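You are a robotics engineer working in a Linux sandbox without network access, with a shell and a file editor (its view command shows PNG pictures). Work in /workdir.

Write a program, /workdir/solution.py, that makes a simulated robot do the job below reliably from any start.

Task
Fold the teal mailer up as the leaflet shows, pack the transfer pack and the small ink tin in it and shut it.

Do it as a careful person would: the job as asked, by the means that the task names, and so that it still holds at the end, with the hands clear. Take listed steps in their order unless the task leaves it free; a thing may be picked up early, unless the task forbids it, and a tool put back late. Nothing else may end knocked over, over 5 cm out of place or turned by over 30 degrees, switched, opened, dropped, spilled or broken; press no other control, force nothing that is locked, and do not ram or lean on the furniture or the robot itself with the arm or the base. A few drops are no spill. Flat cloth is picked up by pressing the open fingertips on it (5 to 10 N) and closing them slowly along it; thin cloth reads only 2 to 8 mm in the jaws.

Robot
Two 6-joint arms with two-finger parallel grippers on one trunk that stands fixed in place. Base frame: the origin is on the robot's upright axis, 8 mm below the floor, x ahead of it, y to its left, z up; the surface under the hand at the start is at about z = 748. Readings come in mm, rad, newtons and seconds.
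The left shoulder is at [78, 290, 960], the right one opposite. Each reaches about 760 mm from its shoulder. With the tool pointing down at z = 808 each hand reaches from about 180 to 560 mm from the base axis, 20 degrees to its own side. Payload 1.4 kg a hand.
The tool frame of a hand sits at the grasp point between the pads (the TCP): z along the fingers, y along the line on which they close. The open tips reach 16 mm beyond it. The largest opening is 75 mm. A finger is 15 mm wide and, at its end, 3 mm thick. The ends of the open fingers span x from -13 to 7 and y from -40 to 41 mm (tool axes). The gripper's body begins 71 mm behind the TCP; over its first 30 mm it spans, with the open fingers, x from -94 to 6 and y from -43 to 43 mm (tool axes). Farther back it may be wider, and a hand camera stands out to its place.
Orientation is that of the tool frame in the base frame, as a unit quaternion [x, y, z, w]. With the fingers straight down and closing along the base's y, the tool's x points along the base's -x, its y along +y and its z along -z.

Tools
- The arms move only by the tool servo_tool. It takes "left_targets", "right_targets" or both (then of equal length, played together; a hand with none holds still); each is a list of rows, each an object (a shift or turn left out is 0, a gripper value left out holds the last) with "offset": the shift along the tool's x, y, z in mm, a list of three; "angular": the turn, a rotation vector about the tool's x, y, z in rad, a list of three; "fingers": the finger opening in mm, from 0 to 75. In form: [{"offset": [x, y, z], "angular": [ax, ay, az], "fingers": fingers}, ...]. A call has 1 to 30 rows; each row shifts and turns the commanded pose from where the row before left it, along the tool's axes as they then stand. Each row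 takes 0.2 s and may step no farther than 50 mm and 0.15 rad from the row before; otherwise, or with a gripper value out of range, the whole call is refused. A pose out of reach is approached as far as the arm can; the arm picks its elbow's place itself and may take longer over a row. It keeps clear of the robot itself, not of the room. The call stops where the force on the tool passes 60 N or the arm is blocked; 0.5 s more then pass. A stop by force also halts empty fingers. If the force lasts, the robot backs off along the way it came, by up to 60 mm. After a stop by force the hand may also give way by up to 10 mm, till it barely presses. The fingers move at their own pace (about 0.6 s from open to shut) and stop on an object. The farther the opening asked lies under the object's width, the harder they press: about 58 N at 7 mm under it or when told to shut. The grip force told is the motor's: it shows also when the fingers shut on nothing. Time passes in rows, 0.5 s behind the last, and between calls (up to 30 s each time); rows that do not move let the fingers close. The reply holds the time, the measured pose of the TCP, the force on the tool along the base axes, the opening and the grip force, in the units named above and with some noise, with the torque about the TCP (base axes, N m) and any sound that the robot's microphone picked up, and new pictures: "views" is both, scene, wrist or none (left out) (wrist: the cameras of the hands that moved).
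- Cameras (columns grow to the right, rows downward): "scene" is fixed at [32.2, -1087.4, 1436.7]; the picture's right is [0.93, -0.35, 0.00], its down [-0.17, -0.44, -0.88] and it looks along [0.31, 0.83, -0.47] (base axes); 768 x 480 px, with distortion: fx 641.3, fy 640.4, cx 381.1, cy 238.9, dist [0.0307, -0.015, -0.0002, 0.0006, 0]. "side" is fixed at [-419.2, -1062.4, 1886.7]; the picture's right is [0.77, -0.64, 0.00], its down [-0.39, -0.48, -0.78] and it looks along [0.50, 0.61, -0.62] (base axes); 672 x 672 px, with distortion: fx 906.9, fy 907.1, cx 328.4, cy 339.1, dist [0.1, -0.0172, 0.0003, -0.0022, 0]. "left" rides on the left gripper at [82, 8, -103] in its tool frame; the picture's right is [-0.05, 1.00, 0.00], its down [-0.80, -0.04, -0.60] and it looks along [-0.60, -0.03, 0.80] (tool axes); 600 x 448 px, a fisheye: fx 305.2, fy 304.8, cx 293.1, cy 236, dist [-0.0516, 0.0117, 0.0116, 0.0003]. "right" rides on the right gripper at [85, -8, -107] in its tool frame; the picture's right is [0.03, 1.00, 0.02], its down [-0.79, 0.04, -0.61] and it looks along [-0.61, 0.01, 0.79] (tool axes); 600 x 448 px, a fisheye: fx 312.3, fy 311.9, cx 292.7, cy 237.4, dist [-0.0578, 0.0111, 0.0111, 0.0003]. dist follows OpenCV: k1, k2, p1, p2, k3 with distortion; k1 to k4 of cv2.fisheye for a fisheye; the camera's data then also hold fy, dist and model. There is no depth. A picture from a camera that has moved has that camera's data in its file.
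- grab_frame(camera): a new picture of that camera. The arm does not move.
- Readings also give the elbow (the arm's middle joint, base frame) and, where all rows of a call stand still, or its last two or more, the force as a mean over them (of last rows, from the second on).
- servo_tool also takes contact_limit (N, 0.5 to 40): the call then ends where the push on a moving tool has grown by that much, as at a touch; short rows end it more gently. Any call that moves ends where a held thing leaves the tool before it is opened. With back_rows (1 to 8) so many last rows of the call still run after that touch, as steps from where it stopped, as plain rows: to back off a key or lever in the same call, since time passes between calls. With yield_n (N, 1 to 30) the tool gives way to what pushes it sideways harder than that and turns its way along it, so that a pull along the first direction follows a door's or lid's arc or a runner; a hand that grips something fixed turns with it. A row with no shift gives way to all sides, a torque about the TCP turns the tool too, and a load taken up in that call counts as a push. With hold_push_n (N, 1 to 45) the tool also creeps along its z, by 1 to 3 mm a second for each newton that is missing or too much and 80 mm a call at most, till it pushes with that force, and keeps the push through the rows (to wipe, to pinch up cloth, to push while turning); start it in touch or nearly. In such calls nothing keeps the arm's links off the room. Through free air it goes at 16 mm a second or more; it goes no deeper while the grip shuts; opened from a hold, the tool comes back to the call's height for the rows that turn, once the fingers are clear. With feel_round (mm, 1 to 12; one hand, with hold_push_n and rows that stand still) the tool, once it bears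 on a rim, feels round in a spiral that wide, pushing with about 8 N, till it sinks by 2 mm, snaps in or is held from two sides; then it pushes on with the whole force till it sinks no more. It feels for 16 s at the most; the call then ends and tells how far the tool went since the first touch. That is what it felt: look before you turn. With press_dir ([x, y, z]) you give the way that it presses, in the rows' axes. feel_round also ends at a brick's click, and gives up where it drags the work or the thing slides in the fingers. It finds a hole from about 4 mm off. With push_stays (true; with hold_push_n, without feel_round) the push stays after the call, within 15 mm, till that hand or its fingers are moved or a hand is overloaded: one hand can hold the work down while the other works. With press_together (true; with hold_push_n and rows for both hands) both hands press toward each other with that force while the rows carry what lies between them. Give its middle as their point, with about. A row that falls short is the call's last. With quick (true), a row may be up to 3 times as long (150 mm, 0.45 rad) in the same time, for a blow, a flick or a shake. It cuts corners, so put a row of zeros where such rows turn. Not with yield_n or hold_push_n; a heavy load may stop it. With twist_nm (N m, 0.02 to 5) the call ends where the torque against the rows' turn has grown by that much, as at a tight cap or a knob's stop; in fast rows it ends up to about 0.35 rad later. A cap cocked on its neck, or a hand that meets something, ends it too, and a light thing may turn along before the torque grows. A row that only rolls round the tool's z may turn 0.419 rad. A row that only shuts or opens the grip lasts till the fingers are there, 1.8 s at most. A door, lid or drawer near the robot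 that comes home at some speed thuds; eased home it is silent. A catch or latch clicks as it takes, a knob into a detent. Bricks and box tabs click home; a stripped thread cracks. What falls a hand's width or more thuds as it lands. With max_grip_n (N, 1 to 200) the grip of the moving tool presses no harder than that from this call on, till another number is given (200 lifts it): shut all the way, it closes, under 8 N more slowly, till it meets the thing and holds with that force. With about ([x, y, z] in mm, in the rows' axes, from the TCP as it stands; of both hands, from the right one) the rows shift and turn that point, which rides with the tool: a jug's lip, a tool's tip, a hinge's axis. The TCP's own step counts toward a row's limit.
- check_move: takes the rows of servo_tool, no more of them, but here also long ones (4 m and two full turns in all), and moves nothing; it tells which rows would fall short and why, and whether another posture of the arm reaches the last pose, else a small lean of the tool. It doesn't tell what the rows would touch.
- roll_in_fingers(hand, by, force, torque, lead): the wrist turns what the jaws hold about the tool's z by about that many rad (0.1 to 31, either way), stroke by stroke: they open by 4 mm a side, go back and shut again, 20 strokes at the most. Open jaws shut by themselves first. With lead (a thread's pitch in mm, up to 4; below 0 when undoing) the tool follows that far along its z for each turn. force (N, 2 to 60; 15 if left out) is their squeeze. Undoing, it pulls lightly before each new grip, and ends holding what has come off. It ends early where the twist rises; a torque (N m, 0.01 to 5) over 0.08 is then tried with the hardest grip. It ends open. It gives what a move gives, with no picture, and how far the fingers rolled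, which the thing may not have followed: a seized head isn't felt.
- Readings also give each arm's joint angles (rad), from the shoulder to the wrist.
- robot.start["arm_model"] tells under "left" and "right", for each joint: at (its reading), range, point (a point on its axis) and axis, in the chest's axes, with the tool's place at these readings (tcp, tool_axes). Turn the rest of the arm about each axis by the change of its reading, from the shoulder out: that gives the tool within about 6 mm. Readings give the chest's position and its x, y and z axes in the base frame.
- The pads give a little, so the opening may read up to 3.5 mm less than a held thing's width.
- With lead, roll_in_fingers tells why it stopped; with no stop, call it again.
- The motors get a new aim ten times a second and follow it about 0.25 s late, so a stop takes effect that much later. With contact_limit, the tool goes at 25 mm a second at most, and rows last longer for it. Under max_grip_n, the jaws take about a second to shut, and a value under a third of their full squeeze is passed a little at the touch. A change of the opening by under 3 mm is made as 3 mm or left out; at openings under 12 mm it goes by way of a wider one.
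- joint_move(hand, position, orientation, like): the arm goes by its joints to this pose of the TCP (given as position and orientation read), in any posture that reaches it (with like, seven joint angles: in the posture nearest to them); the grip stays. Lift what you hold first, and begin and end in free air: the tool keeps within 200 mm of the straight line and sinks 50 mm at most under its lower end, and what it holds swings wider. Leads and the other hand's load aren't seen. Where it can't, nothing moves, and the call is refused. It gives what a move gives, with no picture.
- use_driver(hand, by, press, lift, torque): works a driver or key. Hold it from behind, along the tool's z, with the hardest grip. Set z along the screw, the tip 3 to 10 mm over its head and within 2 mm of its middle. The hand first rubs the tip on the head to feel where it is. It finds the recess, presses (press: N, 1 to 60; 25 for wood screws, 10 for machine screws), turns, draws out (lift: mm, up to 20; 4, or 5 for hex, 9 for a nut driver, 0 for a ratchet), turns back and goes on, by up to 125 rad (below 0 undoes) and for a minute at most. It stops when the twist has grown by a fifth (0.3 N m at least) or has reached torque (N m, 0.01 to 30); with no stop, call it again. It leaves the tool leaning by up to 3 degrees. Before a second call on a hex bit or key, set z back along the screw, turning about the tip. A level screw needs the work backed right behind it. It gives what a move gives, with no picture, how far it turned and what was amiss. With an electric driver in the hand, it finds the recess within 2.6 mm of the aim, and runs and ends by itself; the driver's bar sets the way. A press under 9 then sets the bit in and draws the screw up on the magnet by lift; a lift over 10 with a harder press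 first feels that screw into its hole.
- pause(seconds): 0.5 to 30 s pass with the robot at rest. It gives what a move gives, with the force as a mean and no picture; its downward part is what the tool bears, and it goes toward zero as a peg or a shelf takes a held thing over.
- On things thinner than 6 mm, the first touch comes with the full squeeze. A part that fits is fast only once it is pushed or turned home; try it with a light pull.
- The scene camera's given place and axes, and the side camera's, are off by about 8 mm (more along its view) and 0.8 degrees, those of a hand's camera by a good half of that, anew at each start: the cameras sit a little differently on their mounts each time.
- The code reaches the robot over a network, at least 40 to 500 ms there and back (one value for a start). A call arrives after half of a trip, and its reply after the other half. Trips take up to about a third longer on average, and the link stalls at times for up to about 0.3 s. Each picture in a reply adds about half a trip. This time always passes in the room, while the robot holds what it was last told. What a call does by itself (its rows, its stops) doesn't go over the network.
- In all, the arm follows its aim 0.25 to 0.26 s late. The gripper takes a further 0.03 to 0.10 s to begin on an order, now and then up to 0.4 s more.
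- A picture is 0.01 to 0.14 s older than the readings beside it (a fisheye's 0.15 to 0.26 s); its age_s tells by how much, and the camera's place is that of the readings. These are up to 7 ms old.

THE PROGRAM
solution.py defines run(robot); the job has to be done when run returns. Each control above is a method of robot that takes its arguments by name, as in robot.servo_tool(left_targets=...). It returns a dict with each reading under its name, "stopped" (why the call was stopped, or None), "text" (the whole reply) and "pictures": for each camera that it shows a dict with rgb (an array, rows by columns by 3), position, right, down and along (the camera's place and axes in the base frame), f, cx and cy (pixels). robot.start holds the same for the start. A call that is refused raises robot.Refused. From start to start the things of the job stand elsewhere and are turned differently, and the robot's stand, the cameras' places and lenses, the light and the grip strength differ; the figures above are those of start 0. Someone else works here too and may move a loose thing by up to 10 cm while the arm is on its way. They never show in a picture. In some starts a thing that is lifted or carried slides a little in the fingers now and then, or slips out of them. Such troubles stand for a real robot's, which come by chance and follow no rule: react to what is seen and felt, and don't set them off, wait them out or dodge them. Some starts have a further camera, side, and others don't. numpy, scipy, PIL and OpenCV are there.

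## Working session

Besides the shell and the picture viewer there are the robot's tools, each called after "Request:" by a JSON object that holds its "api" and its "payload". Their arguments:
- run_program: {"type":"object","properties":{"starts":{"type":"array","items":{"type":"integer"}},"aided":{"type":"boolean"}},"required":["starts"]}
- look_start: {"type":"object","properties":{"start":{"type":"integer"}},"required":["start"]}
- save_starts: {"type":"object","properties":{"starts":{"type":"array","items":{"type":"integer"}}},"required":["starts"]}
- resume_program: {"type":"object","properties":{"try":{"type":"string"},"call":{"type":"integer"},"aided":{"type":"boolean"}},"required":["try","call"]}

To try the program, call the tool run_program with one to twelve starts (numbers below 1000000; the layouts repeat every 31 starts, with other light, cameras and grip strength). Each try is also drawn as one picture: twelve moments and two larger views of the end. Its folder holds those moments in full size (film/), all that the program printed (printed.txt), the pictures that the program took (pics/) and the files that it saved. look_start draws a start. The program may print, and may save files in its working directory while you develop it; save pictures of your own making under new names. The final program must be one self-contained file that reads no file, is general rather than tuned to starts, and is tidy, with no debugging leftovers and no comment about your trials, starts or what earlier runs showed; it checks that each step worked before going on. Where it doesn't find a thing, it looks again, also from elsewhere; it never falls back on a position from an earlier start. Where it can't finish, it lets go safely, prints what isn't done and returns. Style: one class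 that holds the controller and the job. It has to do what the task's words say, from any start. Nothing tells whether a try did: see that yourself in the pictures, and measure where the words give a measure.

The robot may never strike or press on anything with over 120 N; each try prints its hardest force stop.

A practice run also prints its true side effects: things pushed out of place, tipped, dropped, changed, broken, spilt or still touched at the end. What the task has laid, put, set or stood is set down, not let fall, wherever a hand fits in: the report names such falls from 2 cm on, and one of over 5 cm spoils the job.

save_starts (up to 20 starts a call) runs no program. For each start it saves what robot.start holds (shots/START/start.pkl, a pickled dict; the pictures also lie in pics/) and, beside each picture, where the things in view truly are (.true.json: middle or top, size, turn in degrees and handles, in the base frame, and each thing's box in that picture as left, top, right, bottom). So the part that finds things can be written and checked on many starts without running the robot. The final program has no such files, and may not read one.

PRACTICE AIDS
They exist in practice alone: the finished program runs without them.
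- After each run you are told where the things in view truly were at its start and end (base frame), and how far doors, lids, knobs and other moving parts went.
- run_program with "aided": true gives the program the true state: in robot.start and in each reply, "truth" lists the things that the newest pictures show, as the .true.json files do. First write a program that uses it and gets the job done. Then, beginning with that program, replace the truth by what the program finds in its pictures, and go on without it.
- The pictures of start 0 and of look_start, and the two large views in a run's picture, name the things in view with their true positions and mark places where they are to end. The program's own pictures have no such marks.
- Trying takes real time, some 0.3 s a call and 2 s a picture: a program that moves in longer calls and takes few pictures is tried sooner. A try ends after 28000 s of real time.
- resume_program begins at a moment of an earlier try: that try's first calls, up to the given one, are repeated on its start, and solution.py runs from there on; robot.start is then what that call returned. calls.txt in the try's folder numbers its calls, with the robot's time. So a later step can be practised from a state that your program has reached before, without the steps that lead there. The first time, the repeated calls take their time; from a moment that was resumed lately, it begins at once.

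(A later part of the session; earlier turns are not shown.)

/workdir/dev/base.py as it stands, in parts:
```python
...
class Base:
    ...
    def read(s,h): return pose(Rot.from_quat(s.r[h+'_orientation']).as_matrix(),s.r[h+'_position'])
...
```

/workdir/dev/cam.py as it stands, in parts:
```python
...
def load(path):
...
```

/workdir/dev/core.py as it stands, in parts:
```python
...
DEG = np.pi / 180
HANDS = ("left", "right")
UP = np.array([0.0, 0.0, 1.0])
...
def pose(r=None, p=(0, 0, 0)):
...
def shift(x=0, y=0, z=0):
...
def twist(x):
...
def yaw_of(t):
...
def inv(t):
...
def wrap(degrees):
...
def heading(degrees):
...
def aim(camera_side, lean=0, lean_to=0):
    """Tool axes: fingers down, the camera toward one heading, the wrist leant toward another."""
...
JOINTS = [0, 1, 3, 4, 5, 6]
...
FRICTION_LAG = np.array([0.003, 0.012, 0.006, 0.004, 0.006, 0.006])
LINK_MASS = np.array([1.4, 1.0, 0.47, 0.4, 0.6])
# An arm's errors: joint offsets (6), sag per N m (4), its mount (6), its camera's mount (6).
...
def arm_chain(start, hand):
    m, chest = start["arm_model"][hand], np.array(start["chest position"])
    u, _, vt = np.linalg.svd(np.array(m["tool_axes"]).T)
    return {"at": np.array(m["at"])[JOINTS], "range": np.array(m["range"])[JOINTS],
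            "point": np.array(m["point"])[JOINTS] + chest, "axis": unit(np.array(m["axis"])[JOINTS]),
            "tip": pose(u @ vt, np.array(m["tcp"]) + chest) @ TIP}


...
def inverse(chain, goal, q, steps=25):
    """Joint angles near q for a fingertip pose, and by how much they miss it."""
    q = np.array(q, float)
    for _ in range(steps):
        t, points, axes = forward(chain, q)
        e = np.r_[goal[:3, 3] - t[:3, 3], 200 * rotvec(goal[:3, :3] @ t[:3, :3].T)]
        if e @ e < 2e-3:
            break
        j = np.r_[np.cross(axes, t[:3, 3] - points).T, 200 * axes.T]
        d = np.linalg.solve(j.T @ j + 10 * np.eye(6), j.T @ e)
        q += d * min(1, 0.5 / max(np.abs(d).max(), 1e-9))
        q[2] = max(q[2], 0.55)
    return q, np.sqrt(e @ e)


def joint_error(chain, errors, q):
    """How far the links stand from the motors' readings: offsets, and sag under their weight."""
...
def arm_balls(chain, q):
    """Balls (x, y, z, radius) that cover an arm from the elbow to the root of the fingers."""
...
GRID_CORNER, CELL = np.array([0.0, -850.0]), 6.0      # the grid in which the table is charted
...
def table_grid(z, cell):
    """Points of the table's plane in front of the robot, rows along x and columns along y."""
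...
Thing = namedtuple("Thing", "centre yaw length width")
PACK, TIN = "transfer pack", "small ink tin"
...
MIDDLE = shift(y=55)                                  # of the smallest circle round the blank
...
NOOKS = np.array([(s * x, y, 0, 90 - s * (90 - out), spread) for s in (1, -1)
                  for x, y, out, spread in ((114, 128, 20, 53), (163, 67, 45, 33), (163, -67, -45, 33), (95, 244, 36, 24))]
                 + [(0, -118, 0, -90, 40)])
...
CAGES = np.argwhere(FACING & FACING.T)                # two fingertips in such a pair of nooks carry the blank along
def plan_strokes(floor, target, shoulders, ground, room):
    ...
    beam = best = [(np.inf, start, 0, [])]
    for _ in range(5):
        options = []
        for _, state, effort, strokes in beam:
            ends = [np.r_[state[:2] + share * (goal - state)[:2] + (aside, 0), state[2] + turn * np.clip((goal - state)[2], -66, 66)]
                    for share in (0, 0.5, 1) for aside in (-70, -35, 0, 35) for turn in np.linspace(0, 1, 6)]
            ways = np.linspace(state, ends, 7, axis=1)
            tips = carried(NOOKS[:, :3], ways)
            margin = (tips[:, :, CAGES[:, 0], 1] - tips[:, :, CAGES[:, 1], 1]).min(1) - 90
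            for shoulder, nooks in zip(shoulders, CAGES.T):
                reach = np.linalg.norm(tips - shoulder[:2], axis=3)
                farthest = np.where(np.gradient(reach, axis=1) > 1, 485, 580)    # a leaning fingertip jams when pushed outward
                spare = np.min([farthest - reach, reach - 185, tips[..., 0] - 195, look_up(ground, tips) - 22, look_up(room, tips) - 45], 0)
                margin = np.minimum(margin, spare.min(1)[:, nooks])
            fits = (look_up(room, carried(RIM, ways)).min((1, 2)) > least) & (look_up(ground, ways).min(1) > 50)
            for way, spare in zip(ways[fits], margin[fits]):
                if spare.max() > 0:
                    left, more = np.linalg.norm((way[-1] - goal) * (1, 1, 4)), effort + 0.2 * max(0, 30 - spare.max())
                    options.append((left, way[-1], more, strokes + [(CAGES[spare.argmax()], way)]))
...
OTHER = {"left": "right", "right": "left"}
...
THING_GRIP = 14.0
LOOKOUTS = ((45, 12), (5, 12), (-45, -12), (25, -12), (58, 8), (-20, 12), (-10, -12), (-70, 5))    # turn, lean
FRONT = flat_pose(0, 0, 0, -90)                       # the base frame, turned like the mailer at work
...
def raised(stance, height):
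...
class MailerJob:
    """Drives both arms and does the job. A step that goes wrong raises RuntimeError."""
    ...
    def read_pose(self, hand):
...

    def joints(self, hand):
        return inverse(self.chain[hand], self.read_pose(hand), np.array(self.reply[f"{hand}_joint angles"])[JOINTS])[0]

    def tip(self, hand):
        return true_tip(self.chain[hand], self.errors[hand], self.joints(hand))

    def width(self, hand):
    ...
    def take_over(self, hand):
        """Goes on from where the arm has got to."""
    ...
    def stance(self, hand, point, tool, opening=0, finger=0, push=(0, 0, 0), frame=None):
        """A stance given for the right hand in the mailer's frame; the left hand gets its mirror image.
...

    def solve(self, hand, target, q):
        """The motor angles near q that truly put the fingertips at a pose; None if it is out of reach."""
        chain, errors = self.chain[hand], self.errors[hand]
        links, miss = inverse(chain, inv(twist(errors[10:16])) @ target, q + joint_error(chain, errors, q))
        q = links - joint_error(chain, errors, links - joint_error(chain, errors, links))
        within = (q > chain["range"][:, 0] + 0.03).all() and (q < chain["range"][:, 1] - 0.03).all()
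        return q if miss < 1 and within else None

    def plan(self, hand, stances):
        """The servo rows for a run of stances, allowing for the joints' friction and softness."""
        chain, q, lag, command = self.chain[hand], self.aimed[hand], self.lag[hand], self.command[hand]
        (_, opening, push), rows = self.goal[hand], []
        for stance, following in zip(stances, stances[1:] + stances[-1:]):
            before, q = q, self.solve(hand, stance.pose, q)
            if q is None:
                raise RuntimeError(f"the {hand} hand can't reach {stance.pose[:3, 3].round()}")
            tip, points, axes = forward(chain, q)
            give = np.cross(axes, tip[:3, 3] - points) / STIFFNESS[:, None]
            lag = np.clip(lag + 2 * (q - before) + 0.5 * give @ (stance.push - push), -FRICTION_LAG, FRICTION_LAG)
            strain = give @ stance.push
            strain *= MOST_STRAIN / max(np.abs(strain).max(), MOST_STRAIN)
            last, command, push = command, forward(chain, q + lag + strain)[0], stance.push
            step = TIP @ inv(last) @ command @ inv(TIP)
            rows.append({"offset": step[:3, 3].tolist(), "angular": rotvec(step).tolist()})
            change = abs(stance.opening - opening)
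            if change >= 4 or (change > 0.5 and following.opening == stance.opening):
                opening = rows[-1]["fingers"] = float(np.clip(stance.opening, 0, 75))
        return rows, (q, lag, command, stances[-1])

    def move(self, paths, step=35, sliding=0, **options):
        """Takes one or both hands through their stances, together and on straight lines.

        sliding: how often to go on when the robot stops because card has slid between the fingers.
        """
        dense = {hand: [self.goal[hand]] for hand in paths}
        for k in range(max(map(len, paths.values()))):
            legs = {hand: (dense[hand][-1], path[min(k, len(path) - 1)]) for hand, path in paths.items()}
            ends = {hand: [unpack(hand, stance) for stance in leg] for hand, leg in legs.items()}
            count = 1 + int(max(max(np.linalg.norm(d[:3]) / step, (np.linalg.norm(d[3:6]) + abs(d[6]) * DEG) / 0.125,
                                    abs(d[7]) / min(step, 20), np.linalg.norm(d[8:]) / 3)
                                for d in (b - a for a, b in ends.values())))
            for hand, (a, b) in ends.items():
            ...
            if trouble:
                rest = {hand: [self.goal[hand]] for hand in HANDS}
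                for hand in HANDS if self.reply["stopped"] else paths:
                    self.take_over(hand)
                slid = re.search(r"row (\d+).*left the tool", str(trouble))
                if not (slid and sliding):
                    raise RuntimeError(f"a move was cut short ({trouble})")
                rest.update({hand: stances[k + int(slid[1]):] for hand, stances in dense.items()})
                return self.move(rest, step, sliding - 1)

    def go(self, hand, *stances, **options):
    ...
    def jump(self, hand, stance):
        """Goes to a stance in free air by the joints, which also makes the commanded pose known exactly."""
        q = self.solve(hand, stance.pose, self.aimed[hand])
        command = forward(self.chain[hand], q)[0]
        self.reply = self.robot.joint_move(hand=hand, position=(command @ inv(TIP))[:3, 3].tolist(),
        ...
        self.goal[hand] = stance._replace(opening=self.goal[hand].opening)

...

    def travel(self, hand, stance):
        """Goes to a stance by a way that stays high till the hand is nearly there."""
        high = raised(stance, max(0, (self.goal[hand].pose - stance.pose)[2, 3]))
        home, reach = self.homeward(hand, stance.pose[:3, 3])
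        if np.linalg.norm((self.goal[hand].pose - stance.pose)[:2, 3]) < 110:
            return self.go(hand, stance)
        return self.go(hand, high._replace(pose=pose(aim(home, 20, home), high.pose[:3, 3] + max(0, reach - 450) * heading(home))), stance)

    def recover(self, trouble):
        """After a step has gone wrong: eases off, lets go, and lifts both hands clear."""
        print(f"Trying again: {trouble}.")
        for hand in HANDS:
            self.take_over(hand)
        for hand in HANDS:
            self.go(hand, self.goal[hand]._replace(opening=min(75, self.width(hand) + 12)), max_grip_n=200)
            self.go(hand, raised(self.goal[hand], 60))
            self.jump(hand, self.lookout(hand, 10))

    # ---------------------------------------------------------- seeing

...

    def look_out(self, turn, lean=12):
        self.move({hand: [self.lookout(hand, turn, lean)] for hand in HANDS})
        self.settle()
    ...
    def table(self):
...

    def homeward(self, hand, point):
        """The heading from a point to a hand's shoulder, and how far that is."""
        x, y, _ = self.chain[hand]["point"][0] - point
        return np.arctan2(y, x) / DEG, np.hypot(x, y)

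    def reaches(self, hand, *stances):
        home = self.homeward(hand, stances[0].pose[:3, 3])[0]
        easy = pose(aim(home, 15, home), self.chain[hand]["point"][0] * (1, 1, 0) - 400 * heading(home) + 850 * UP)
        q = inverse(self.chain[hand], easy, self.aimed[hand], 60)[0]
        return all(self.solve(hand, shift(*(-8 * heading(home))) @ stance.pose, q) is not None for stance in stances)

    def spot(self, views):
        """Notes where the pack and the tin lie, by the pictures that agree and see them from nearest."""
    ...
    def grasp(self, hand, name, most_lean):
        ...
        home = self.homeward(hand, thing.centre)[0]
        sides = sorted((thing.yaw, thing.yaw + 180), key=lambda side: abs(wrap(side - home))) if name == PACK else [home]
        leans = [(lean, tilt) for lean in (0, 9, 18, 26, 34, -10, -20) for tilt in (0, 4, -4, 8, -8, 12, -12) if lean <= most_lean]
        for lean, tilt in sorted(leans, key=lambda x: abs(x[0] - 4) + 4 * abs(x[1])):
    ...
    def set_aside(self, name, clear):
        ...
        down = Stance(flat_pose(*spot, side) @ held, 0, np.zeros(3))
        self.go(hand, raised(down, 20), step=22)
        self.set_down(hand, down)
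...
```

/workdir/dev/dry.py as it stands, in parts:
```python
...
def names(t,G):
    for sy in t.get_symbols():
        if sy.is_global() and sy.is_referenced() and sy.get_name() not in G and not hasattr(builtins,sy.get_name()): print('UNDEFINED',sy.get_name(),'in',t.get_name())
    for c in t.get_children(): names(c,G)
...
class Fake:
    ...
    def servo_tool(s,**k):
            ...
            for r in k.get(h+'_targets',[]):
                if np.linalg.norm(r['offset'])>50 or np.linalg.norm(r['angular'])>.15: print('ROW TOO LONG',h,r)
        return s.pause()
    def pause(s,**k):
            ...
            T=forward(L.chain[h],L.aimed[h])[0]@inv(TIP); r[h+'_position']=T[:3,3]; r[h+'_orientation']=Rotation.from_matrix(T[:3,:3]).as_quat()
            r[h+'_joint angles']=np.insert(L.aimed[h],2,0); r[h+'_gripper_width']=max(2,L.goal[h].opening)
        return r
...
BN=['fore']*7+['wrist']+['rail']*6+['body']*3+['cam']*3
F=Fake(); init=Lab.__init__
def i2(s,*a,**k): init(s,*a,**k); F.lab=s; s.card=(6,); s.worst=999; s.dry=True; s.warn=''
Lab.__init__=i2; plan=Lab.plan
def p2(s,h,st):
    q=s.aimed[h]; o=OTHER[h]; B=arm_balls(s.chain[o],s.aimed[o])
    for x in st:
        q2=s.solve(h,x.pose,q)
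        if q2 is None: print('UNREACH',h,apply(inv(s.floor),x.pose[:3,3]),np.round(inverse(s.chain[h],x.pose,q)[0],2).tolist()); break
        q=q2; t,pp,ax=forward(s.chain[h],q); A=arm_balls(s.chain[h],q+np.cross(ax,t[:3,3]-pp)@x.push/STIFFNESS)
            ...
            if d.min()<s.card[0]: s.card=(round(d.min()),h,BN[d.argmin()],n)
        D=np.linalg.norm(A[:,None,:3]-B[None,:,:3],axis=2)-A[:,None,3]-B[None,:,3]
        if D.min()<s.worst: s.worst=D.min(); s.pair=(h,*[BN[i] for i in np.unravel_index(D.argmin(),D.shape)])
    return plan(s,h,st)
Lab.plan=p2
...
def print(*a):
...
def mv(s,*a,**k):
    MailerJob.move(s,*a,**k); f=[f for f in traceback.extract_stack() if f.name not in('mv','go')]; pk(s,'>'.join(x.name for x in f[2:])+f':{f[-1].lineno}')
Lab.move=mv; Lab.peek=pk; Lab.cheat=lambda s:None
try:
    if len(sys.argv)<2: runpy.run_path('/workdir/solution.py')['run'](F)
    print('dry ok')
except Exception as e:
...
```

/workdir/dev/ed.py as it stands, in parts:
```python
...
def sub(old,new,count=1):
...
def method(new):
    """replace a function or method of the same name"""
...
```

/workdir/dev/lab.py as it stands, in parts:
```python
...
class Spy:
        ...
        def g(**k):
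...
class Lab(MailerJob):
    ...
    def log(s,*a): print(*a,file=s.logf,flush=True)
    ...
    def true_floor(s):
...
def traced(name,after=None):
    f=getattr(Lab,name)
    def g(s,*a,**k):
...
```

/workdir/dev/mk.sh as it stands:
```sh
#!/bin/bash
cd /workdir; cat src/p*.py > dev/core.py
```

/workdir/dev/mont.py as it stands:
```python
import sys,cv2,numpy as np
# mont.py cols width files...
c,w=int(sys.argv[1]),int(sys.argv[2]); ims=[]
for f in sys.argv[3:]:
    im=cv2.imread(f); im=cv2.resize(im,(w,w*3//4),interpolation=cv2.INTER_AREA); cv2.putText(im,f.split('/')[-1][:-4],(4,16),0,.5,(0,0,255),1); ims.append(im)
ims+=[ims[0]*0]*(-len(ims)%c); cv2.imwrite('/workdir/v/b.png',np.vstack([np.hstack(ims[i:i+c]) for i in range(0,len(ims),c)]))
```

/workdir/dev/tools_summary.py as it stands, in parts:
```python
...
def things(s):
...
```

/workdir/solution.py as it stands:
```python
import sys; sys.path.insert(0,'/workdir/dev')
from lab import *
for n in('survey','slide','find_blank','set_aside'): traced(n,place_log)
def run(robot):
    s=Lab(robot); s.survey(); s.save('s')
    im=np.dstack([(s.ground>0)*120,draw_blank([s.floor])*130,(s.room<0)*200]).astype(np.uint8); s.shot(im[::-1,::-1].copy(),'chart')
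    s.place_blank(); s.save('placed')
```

```bash
cd /workdir && ./L 2
```

```text
/workdir/runs/062_start19
survey est [344. 15. 740.] 145 true [359. 18. 741.] 146.0
    plans = {hand: self.plan(hand, stances[1:]) for hand, stances in dense.items()}
                   ~~~~~~~~~^^^^^^^^^^^^^^^^^^^
  File "/workdir/dev/core.py", line 701, in plan
    raise RuntimeError(f"the {hand} hand can't reach {stance.pose[:3, 3].round()}")
RuntimeError: the left hand can't reach [ 277.  418. 1001.]
/workdir/runs/062_start20
survey est [516. 15. 742.] 37 true [537. 21. 749.] 37.0
    plans = {hand: self.plan(hand, stances[1:]) for hand, stances in dense.items()}
                   ~~~~~~~~~^^^^^^^^^^^^^^^^^^^
  File "/workdir/dev/core.py", line 701, in plan
    raise RuntimeError(f"the {hand} hand can't reach {stance.pose[:3, 3].round()}")
RuntimeError: the left hand can't reach [ 273.  438. 1001.]
```

```bash
cd /workdir && cat > /tmp/e.py <<'E'
import sys; sys.path.insert(0,'/workdir/dev')
from ed import *
method('''
    def lookout(self, hand, turn=25, roll=0):
        """High over the table, by so many degrees toward the other hand, looking away from the shoulder or aside."""
        point = np.array([300, 60, 1000]) + 260 * heading(90 + turn)
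        return self.stance(hand, point, aim(turn + roll - 90, 12, turn - 90), frame=FRONT)
''')
sub("look_out(self, turn, lean=12)","look_out(self, turn, roll=0)"); sub("self.lookout(hand, turn, lean)","self.lookout(hand, turn, roll)")
sub("((45, 12), (5, 12), (-45, -12), (25, -12), (58, 8), (-20, 12), (-10, -12), (-70, 5))    # turn, lean","((45, 0), (5, 0), (-45, 0), (20, -85), (58, 0), (-10, 85), (-70, 0))    # turn, roll")
E
python3 /tmp/e.py; cat >> dev/lab.py <<'E'
def guarded(f):
    def run(robot):
        try: f(robot)
        except Exception as e: print(repr(e)[:300],[(x.name,x.lineno) for x in traceback.extract_tb(e.__traceback__) if x.name not in('g','go','move','mv','p2')][1:],file=sys.stdout if hasattr(robot,'lab') else open('err.txt','w'))
    return run
import sys
E
cat > L <<'E'
#!/bin/bash
rm -f /workdir/v/m.png; for d in $(ls -d /workdir/runs/* | sort | tail -${1:-1}); do echo ${d##*/}; sed -E 's/ tilt0//; s/ w0 g[0-9]+//g; s/ g-?0\b//g; s/ [A-Za-z]+=-?1\b//g; s/\[ +/[/g; s/ +/ /g; s/ yaw-?0 / /; s/([0-9])\.([] ])/\1\2/g' $d/log.txt; tail -5 $d/printed.txt; cat $d/err.txt 2>/dev/null; cp $d/m.png /workdir/v/m.png 2>/dev/null; done
E
python3 - <<'E'
p='/workdir/dev/dry.py'; t=open(p).read()
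t=t.replace("if sy.is_global() and","if t.get_name()!='top' and sy.is_global() and")
t=t.replace("if np.linalg.norm(r['offset'])>50 or np.linalg.norm(r['angular'])>.15","if np.linalg.norm(r.get('offset',0))>50 or np.linalg.norm(r.get('angular',0))>.15")
t=t.replace("r[h+'_gripper_width']=max(2,L.goal[h].opening)","r[h+'_gripper_width']=max(2,L.goal[h].opening); r['heard']='click, click'")
t=t[:t.index("try:\n    if len(sys.argv)")]+'''
import json,core
def layout(n):
    T={}
    for f in glob.glob(f'/workdir/shots/{n}/pics/*.true.json'): T.update({t['name']:t for t in json.load(open(f))['things']})
    return T
def sight(s,h,moved=False):
    if s.floor is None: s.truth=T; s.floor=s.true_floor(); s.world=np.eye(4)
    s.sightings.append((h,)); return True
def spot(s,v):
    if not hasattr(s,'mem'): s.mem={n:Thing(np.r_[T[n]['centre'][:2],s.table()],T[n]['yaw'],*T[n]['size'][:2]) for n in(PACK,TIN)}
    s.mem.update(s.things); s.things.update(s.mem)
def chart(v,M,th):
    x=table_grid(0,CELL)[...,0].astype(np.float32); c=float((M@MIDDLE)[0,3]); return x-(c-205),max(c+280,700)-x
Lab.sight=sight; Lab.spot=spot; Lab.view=lambda s,h:None; core.chart_table=chart; Lab.check_held=lambda *a:None; Lab.measure=lambda *a,**k:None
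for n in ([] if 'n' in sys.argv else range(31) if 'all' in sys.argv else sys.argv[1:] or [8]):
    T=layout(n); builtins.print(n,end=' '); runpy.run_path('/workdir/solution.py')['run'](F)
print('dry done')
'''
open(p,'w').write(t)
E
sed -i 's/^def run/@guarded\ndef run/' solution.py; sed -i "s/^    f=getattr(Lab,name)$/    f=getattr(Lab,name)\n    if f.__name__=='g': return/" dev/lab.py; python3 dev/dry.py all
```

```text
0 KeyError('teal mailer') [('run', 6), ('place_log', 74)]
1 KeyError('teal mailer') [('run', 6), ('place_log', 74)]
2 KeyError('teal mailer') [('run', 6), ('place_log', 74)]
3 KeyError('teal mailer') [('run', 6), ('place_log', 74)]
4 KeyError('teal mailer') [('run', 6), ('place_log', 74)]
5 KeyError('teal mailer') [('run', 6), ('place_log', 74)]
6 KeyError('teal mailer') [('run', 6), ('place_log', 74)]
7 KeyError('teal mailer') [('run', 6), ('place_log', 74)]
8 KeyError('teal mailer') [('run', 6), ('place_log', 74)]
9 KeyError('teal mailer') [('run', 6), ('place_log', 74)]
10 KeyError('teal mailer') [('run', 6), ('place_log', 74)]
11 KeyError('teal mailer') [('run', 6), ('place_log', 74)]
12 KeyError('teal mailer') [('run', 6), ('place_log', 74)]
13 KeyError('teal mailer') [('run', 6), ('place_log', 74)]
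14 KeyError('teal mailer') [('run', 6), ('place_log', 74)]
15 KeyError('teal mailer') [('run', 6), ('place_log', 74)]
16 KeyError('teal mailer') [('run', 6), ('place_log', 74)]
17 KeyError('teal mailer') [('run', 6), ('place_log', 74)]
18 KeyError('teal mailer') [('run', 6), ('place_log', 74)]
19 KeyError('teal mailer') [('run', 6), ('place_log', 74)]
20 KeyError('teal mailer') [('run', 6), ('place_log', 74)]
21 KeyError('teal mailer') [('run', 6), ('place_log', 74)]
22 KeyError('teal mailer') [('run', 6), ('place_log', 74)]
23 KeyError('teal mailer') [('run', 6), ('place_log', 74)]
24 KeyError('teal mailer') [('run', 6), ('place_log', 74)]
25 KeyError('teal mailer') [('run', 6), ('place_log', 74)]
26 KeyError('teal mailer') [('run', 6), ('place_log', 74)]
27 KeyError('teal mailer') [('run', 6), ('place_log', 74)]
28 KeyError('teal mailer') [('run', 6), ('place_log', 74)]
29 KeyError('teal mailer') [('run', 6), ('place_log', 74)]
30 KeyError('teal mailer') [('run', 6), ('place_log', 74)]
dry done
```

```bash
cd /workdir && sed -i 's/print(repr(e)\[:300\],/print(repr(e)[:300],repr(e.__context__ or "")[:150],/' dev/lab.py && python3 dev/dry.py; sed -n 10,24p dev/dry.py
```

```text
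8 KeyError('teal mailer') TypeError("'NoneType' object is not subscriptable") [('run', 6), ('place_log', 74)]
dry done
names(symtable.symtable(open('/workdir/dev/core.py').read(),'c','exec'),vars(lab))
class Fake:
    Refused=ValueError
    start=pickle.load(open('/workdir/shots/8/start.pkl','rb'))
    def servo_tool(s,**k):
        for h in HANDS:
            for r in k.get(h+'_targets',[]):
                if np.linalg.norm(r.get('offset',0))>50 or np.linalg.norm(r.get('angular',0))>.15: print('ROW TOO LONG',h,r)
        return s.pause()
    def pause(s,**k):
        L=s.lab; r=dict(L.reply); r['stopped']=None
        for h in HANDS:
            T=forward(L.chain[h],L.aimed[h])[0]@inv(TIP); r[h+'_position']=T[:3,3]; r[h+'_orientation']=Rotation.from_matrix(T[:3,:3]).as_quat()
            r[h+'_joint angles']=np.insert(L.aimed[h],2,0); r[h+'_gripper_width']=max(2,L.goal[h].opening); r['heard']='click, click'
        return r
```

```bash
cd /workdir && sed -i "s/^def i2(s,\*a,\*\*k): init(s,\*a,\*\*k); /def i2(s,*a,**k): init(s,*a,**k); sight(s,'left'); /" dev/dry.py && python3 dev/dry.py all | tr '\n' ';'
```

```text
0 run>place_blank>g>slide:1037 arms 16 left body wrist;1 2 3 run>place_blank>g>slide:1037 arms -1 left body wrist;4 5 6 7 8 9 run>place_blank>g>slide:1028 arms 11 right fore rail;run>place_blank>g>slide:1037 arms -54 left body wrist;10 11 12 13 14 run>place_blank>g>slide:1028 arms 1 left fore rail;run>place_blank>g>slide:1037 arms -40 right fore fore;15 run>place_blank>g>slide:1037 arms -68 right fore fore;run>place_blank>g>find_blank>look_out:852 arms -14 left rail fore;16 run>place_blank>g>slide:1037 arms 22 right rail rail;17 18 19 20 21 22 23 run>place_blank>g>slide:1028 arms -18 left fore rail;run>place_blank>g>slide:1037 arms -54 right body wrist;24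 25 26 27 run>place_blank>g>slide:1028 arms -14 left fore rail;run>place_blank>g>slide:1037 arms -6 right cam rail;28 29 30 dry done;
```

```bash
cd /workdir && python3 - <<'E'
p='/workdir/dev/dry.py'; t=open(p).read()
t=t.replace("""        D=np.linalg.norm(A[:,None,:3]-B[None,:,:3],axis=2)-A[:,None,3]-B[None,:,3]
        if D.min()<s.worst: s.worst=D.min(); s.pair=(h,*[BN[i] for i in np.unravel_index(D.argmin(),D.shape)])
""","""        s.balls[h].append(A)
""").replace("q=s.aimed[h]; o=OTHER[h]; B=arm_balls(s.chain[o],s.aimed[o])","q=s.aimed[h]")
t=t.replace("""    MailerJob.move(s,*a,**k); f=""","""    s.balls={h:[arm_balls(s.chain[h],inverse(s.chain[h],s.command[h],s.aimed[h])[0])] for h in HANDS}
    MailerJob.move(s,*a,**k)
    for i in range(1,max(map(len,s.balls.values()))):
        A,B=(b[min(i,len(b)-1)] for b in s.balls.values()); D=np.linalg.norm(A[:,None,:3]-B[None,:,:3],axis=2)-A[:,None,3]-B[None,:,3]
        if D.min()<s.worst: s.worst=D.min(); s.pair=[BN[i] for i in np.unravel_index(D.argmin(),D.shape)]
    f=""").replace("not in('mv','go')]","not in('mv','go','g','run','_run_code','_run_module_code','run_path','<module>','<lambda>','attempt')]").replace("for x in f[2:])+f':{f[-1].lineno}'","for x in f)+f':{traceback.extract_stack()[-2].lineno if not f else f[-1].lineno}'")
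open(p,'w').write(t)
E
python3 dev/dry.py all | tr '\n' ';'
```

```text
0 1 2 3 4 5 6 7 8 9 10 11 12 13 14 15 16 17 18 19 20 21 22 23 24 25 26 27 28 29 30 dry done;
```

Request:
{"api": "run_program", "payload": {"starts": [20,19], "aided": true}}

```text
start 20: the program ran to its end; ended at 32 s after 22 calls; force stops 0; side effects: none; picture: runs/063_start20/film.png
truly, at the start (base frame, mm): teal mailer middle [537.0, 21.0, 749.0], turned 37.0 degrees; transfer pack middle [614.0, 258.0, 756.0], turned -97.0 degrees; teal mailer inside top [535.0, 24.0, 751.0], turned 37.0 degrees; small ink tin middle [340.0, -474.0, 757.0], turned 35.0 degrees; teal mailer tuck flap middle [372.0, 237.0, 749.0], turned to -0.0 degrees (shut 90.0, open 0.0); teal mailer lid middle [425.0, 168.0, 749.0], turned to -0.0 degrees (shut 90.0, open 0.0); teal mailer right lid wing middle [517.0, 238.0, 749.0], turned to 0.0 degrees (shut 90.0, open 0.0); teal mailer left lid wing middle [333.0, 98.0, 749.0], turned to 0.0 degrees (shut 90.0, open 0.0); teal mailer left inner wall middle [375.0, -103.0, 749.0], turned to 0.0 degrees (shut 90.0, open 0.0)
truly, at the end (base frame, mm): teal mailer middle [537.0, 21.0, 749.0], turned 37.0 degrees; transfer pack middle [614.0, 258.0, 756.0], turned -97.0 degrees; teal mailer inside top [535.0, 24.0, 751.0], turned 37.0 degrees; small ink tin middle [340.0, -474.0, 757.0], turned 35.0 degrees; teal mailer right back ear middle [583.0, 171.0, 749.0], turned to 0.0 degrees (shut 90.0, open 0.0); teal mailer right lid wing middle [517.0, 238.0, 749.0], turned to 0.0 degrees (shut 90.0, open 0.0); teal mailer right inner wall middle [700.0, 145.0, 749.0], turned to 0.0 degrees (shut 90.0, open 0.0); teal mailer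 right wall top middle [672.0, 124.0, 749.0], turned to 0.0 degrees (shut 90.0, open 0.0); teal mailer right outer wall middle [645.0, 103.0, 749.0], turned to 0.0 degrees (shut 90.0, open 0.0); teal mailer lid middle [425.0, 168.0, 749.0], turned to -0.0 degrees (shut 90.0, open 0.0); teal mailer back wall middle [481.0, 95.0, 749.0], turned to -0.0 degrees (shut 90.0, open 0.0); teal mailer tuck flap middle [372.0, 237.0, 749.0], turned to -0.0 degrees (shut 90.0, open 0.0); teal mailer right front ear middle [694.0, 25.0, 749.0], turned to -0.0 degrees (shut 90.0, open 0.0); teal mailer left inner wall middle [375.0, -103.0, 749.0], turned to 0.0 degrees (shut 90.0, open 0.0); teal mailer left wall top middle [402.0, -82.0, 749.0], turned to 0.0 degrees (shut 90.0, open 0.0); teal mailer front wall middle [594.0, -53.0, 749.0], turned to 0.0 degrees (shut 90.0, open 0.0)
truly, parts that move: teal mailer tuck flap turns from 90 (shut) to 0 (open) degrees: -0 at the start, -0 to -0 on the way, -0 at the end; teal mailer lid turns from 90 (shut) to 0 (open) degrees: -0 at the start, -0 to -0 on the way, -0 at the end; teal mailer right lid wing turns from 90 (shut) to 0 (open) degrees: 0 at the start, 0 to 0 on the way, 0 at the end; teal mailer left lid wing turns from 90 (shut) to 0 (open) degrees: 0 at the start, 0 to 0 on the way, 0 at the end; teal mailer left inner wall turns from 90 (shut) to 0 (open) degrees: 0 at the start, 0 to 0 on the way, 0 at the end; teal mailer left back ear turns from 90 (shut) to 0 (open) degrees: 0 at the start, 0 to 0 on the way, 0 at the end; teal mailer back wall turns from 90 (shut) to 0 (open) degrees: -0 at the start, -0 to -0 on the way, -0 at the end; teal mailer left wall top turns from 90 (shut) to 0 (open) degrees: 0 at the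 start, 0 to 0 on the way, 0 at the end
Trying again: the left hand can't reach [597. 251. 804.].
RuntimeError("the left hand can't reach [598. 250. 864.]") RuntimeError("the left hand can't reach [597. 251. 804.]") [('run', 8), ('place_blank', 1059), ('recover', 780), ('plan', 701)]

start 19: the program ran to its end; ended at 95 s after 63 calls; force stops 0; side effects: none; picture: runs/063_start19/film.png
truly, at the start (base frame, mm): teal mailer middle [359.0, 18.0, 741.0], turned 146.0 degrees; transfer pack middle [373.0, 394.0, 749.0], turned 103.0 degrees; teal mailer inside top [357.0, 14.0, 743.0], turned 146.0 degrees; small ink tin middle [520.0, -194.0, 749.0], turned 138.0 degrees; teal mailer right front ear middle [304.0, 165.0, 741.0], turned to -0.0 degrees (shut 90.0, open 0.0); teal mailer front wall middle [411.0, 95.0, 741.0], turned to 0.0 degrees (shut 90.0, open 0.0); teal mailer right outer wall middle [247.0, 92.0, 741.0], turned to 0.0 degrees (shut 90.0, open 0.0); teal mailer right wall top middle [218.0, 112.0, 741.0], turned to 0.0 degrees (shut 90.0, open 0.0); teal mailer right inner wall middle [189.0, 131.0, 741.0], turned to 0.0 degrees (shut 90.0, open 0.0); teal mailer right back ear middle [202.0, 12.0, 741.0], turned to 0.0 degrees (shut 90.0, open 0.0); teal mailer left front ear middle [516.0, 23.0, 741.0], turned to -0.0 degrees (shut 90.0, open 0.0); teal mailer back wall middle [307.0, -60.0, 741.0], turned to -0.0 degrees (shut 90.0, open 0.0); teal mailer tuck flap middle [208.0, -209.0, 741.0], turned to -0.0 degrees (shut 90.0, open 0.0); teal mailer left lid wing middle [352.0, -201.0, 741.0], turned to 0.0 degrees (shut 90.0, open 0.0); teal mailer left outer wall middle [472.0, -57.0, 741.0], turned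 to 0.0 degrees (shut 90.0, open 0.0); teal mailer left wall top middle [501.0, -77.0, 741.0], turned to 0.0 degrees (shut 90.0, open 0.0)
truly, at the end (base frame, mm): teal mailer middle [378.0, -17.0, 741.0], turned -93.0 degrees; transfer pack middle [373.0, 394.0, 749.0], turned 103.0 degrees; teal mailer inside top [382.0, -18.0, 743.0], turned -93.0 degrees; small ink tin middle [516.0, -306.0, 749.0], turned 125.0 degrees; teal mailer right front ear middle [279.0, -139.0, 741.0], turned to 0.1 degrees (shut 90.0, open 0.0); teal mailer left front ear middle [294.0, 115.0, 741.0], turned to 0.0 degrees (shut 90.0, open 0.0); teal mailer right outer wall middle [370.0, -152.0, 741.0], turned to 0.0 degrees (shut 90.0, open 0.0); teal mailer right wall top middle [368.0, -187.0, 741.0], turned to 0.0 degrees (shut 90.0, open 0.0); teal mailer right inner wall middle [367.0, -221.0, 741.0], turned to -0.0 degrees (shut 90.0, open 0.0); teal mailer front wall middle [285.0, -12.0, 741.0], turned to 0.0 degrees (shut 90.0, open 0.0); teal mailer left outer wall middle [386.0, 117.0, 741.0], turned to 0.0 degrees (shut 90.0, open 0.0); teal mailer left wall top middle [388.0, 152.0, 741.0], turned to 0.1 degrees (shut 90.0, open 0.0); teal mailer left inner wall middle [390.0, 186.0, 741.0], turned to 0.0 degrees (shut 90.0, open 0.0); teal mailer right back ear middle [462.0, -150.0, 741.0], turned to 0.1 degrees (shut 90.0, open 0.0); teal mailer left back ear middle [477.0, 105.0, 741.0], turned to 0.3 degrees (shut 90.0, open 0.0); teal mailer back wall middle [471.0, -23.0, 741.0], turned to -0.0 degrees (shut 90.0, open 0.0)
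truly, parts that move: teal mailer right front ear turns from 90 (shut) to 0 (open) degrees: -0 at the start, -0 to 0.2 on the way, 0.1 at the end; teal mailer front wall turns from 90 (shut) to 0 (open) degrees: 0 at the start, 0 to 0.3 on the way, 0 at the end; teal mailer right outer wall turns from 90 (shut) to 0 (open) degrees: 0 at the start, 0 to 0.3 on the way, 0 at the end; teal mailer right wall top turns from 90 (shut) to 0 (open) degrees: 0 at the start, -0.5 to 0 on the way, 0 at the end; teal mailer right inner wall turns from 90 (shut) to 0 (open) degrees: 0 at the start, -0.4 to 0 on the way, -0 at the end; teal mailer right back ear turns from 90 (shut) to 0 (open) degrees: 0 at the start, 0 to 0.1 on the way, 0.1 at the end; teal mailer left front ear turns from 90 (shut) to 0 (open) degrees: -0 at the start, -0 to 0.4 on the way, 0 at the end; teal mailer back wall turns from 90 (shut) to 0 (open) degrees: -0 at the start, -0 to 0.1 on the way, -0 at the end
```

```bash
cd /workdir && ./L 2
```

```text
063_start19
survey est [343 16 740] 146 true [359 18 741] 146.0 tin[505 -200][-15 -6] pack[361 394][-12 0]
SAVED s call 18 clock 18.4 real 16
set_aside small ink tin est [343 16 740] 146 true [359 18 741] 146.0 pack[361 394][-12 0] tin[498 -304][-22 -110]
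find_blank est [343 16 740] 146 true [359 18 741] 146.0 pack[361 394][-12 0] tin[500 -311][-16 -5]
slide [[0, -118], [-114, 128]] est [271 25 740] -148 true [359 18 741] 146.0
find_blank est [300 76 742] -178 true [317 76 741] -178.0 pack[361 394][-12 0] tin[501 -309][-15 -3]
slide [[-163, -67], [95, 244]] est [321 26 742] -139 true [317 76 741] -178.0
find_blank est [317 30 742] -140 true [334 30 741] -139.0 pack[361 394][-12 0] tin[501 -308][-15 -2]
slide [[-163, -67], [163, 67]] est [372 -15 742] -90 true [334 30 741] -139.0
find_blank est [361 -16 742] -94 true [378 -17 741] -93.0 pack[357 400][-16 6] tin[501 -308][-15 -2]
SAVED placed call 63 clock 94.0 real 83
063_start20
survey est [516 14 742] 37 true [537 21 749] 37.0 pack[597 251][-17 -7] tin[316 -486][-24 -12]
SAVED s call 18 clock 21.2 real 17
set_aside transfer pack est [516 14 742] 37 true [537 21 749] 37.0 tin[316 -486][-24 -12]
Trying again: the left hand can't reach [597. 251. 804.].
RuntimeError("the left hand can't reach [598. 250. 864.]") RuntimeError("the left hand can't reach [597. 251. 804.]") [('run', 8), ('place_blank', 1059), ('recover', 780), ('plan', 701)]
```

```bash
cd /workdir && cat > /tmp/e.py <<'E'
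import sys; sys.path.insert(0,'/workdir/dev')
from ed import *
sub('''        q += d * min(1, 0.5 / max(np.abs(d).max(), 1e-9))
        q[2] = max(q[2], 0.55)
''','''        q = np.clip(q + d * min(1, 0.5 / max(np.abs(d).max(), 1e-9)), *chain["range"].T)
''')
sub('''"range": np.array(m["range"])[JOINTS],''','''"range": np.array(m["range"])[JOINTS] + RANGE_MARGIN,''')
sub('''LINK_MASS =''','''RANGE_MARGIN = np.c_[[0.04, 0.04, 0.5, 0.04, 0.04, 0.04], [-0.04] * 6]    # the elbow is never quite stretched
LINK_MASS =''')
method('''
    def solve(self, hand, target, q):
        """The motor angles near q that truly put the fingertips at a pose, and by how much they miss it."""
        chain, errors = self.chain[hand], self.errors[hand]
        error = joint_error(chain, errors, q)
        links, miss = inverse({**chain, "range": chain["range"] + error[:, None]}, inv(twist(errors[10:16])) @ target, q + error)
        return links - joint_error(chain, errors, links - joint_error(chain, errors, links)), miss
''')
method('''
    def joints(self, hand):
        free = {**self.chain[hand], "range": self.chain[hand]["range"] + (-1, 1)}
        return inverse(free, self.read_pose(hand), np.array(self.reply[f"{hand}_joint angles"])[JOINTS])[0]
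''')
sub("def plan(self, hand, stances):","def plan(self, hand, stances, slack):")
sub('''            before, q = q, self.solve(hand, stance.pose, q)
            if q is None:
''','''            before, (q, miss) = q, self.solve(hand, stance.pose, q)
            if miss > slack:
''')
sub("step=35, sliding=0, **options","step=35, sliding=0, slack=5, **options")
sub('''between the fingers.
        """''','''between the fingers;
        slack: by how much the arm may fall short of a pose.
        """''')
sub("self.plan(hand, stances[1:])","self.plan(hand, stances[1:], slack)")
sub("self.move(rest, step, sliding - 1)","self.move(rest, step, sliding - 1, slack)")
sub("q = self.solve(hand, stance.pose, self.aimed[hand])\n","q = self.solve(hand, stance.pose, self.easy_posture(hand, stance))[0]\n")
method('''
    def travel(self, hand, stance):
        """Goes to a stance in free air by a way that stays high till the hand is over it."""
        way = (self.goal[hand].pose - stance.pose)[:3, 3]
        self.go(hand, raised(stance, np.clip(way[2], 0, 120)), stance, step=45, slack=80)
''')
method('''
    def recover(self, trouble):
        """After a step has gone wrong: eases off, lets go, and lifts both hands clear."""
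        print(f"Trying again: {trouble}.")
        for hand in HANDS:
            self.take_over(hand)
        for hand in HANDS:
            self.go(hand, self.goal[hand]._replace(opening=min(75, self.width(hand) + 12)), slack=80, sliding=3, max_grip_n=200)
            self.go(hand, raised(self.goal[hand], 60), slack=80, sliding=3)
            self.jump(hand, self.lookout(hand, 10))
''')
sub('''    def homeward(self, hand, point):
        """The heading from a point to a hand's shoulder, and how far that is."""
        x, y, _ = self.chain[hand]["point"][0] - point
        return np.arctan2(y, x) / DEG, np.hypot(x, y)

''','')
method('''
    def reaches(self, hand, *stances):
        farther = shift(*(-5 * heading(self.homeward(hand, stances[0].pose[:3, 3])[0])))
        return all(self.solve(hand, farther @ stance.pose, self.easy_posture(hand, stance))[1] < 1 for stance in stances)
''')
sub('''    def plan(self''','''    def homeward(self, hand, point):
        """The heading from a point to a hand's shoulder, and how far that is."""
        x, y, _ = self.chain[hand]["point"][0] - point
        return np.arctan2(y, x) / DEG, np.hypot(x, y)

    def easy_posture(self, hand, stance):
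        """Joint angles well within their ranges, with the arm turned toward a stance."""
        chain, home = self.chain[hand], self.homeward(hand, stance.pose[:3, 3])[0]
        easy = pose(aim(home, 15, home), chain["point"][0] * (1, 1, 0) - 380 * heading(home) + 880 * UP)
        return inverse(chain, easy, chain["at"], 60)[0]

    def plan(self''')
sub('''        sides = sorted((thing.yaw, thing.yaw + 180), key=lambda side: abs(wrap(side - home))) if name == PACK else [home]
''','''        best = home + 0.2 * wrap(yaw_of(self.goal[hand].pose) - home)
        sides = sorted((thing.yaw, thing.yaw + 180), key=lambda side: abs(wrap(side - best))) if name == PACK else [home]
''')
sub("self.go(hand, raised(down, 20), step=22)","self.go(hand, raised(down, 20), step=22, slack=40)")
sub("margin = (tips[:, :, CAGES[:, 0], 1] - tips[:, :, CAGES[:, 1], 1]).min(1) - 90\n","margin = (tips[:, :, CAGES[:, 0], 1] - tips[:, :, CAGES[:, 1], 1]).min(1) - 90\n            margin = np.where((NOOKS[CAGES, 0] == 0).any(1), np.minimum(margin, 2), margin)    # the shallow notch comes last\n")
E
python3 /tmp/e.py; python3 - <<'E'
p='/workdir/dev/dry.py'; t=open(p).read()
t=t.replace("def p2(s,h,st):","def p2(s,h,st,slack):").replace("return plan(s,h,st)","return plan(s,h,st,slack)").replace("q2=s.solve(h,x.pose,q)","q2,miss=s.solve(h,x.pose,q)").replace("if q2 is None:","if miss>slack:")
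open(p,'w').write(t)
E
python3 dev/dry.py 20 24; python3 dev/mont.py 3 600 $(ls runs/063_start19/pics/*.png | sed -n '13p') $(ls runs/063_start19/pics/*.png | tail -1) $(ls runs/063_start20/pics/*.png | tail -1)
```

```text
20 UNREACH left [204.1 142.9 186.9] [-0.01, 1.24, 0.53, 1.5, 1.54, 1.44]
Trying again: the left hand can't reach [614. 258. 936.].
UNREACH left [185.2 148.9 190.3] [0.0, 1.12, 0.53, 1.5, 1.54, 1.34]
Trying again: the left hand can't reach [595. 251. 939.].
Trying again: the left hand can't reach [595. 251. 939.].
Trying again: the left hand can't reach [595. 251. 939.].
Trying again: the left hand can't reach [595. 251. 939.].
Trying again: the left hand can't reach [595. 251. 939.].
Trying again: the left hand can't reach [595. 251. 939.].
Trying again: the left hand can't reach [595. 251. 939.].
Trying again: the left hand can't reach [595. 251. 939.].
Trying again: the left hand can't reach [595. 251. 939.].
Trying again: the left hand can't reach [595. 251. 939.].
Trying again: the left hand can't reach [595. 251. 939.].
RuntimeError("the blank couldn't be brought within reach of both hands") '' [('run', 8), ('place_blank', 1066)]
24 dry done
```

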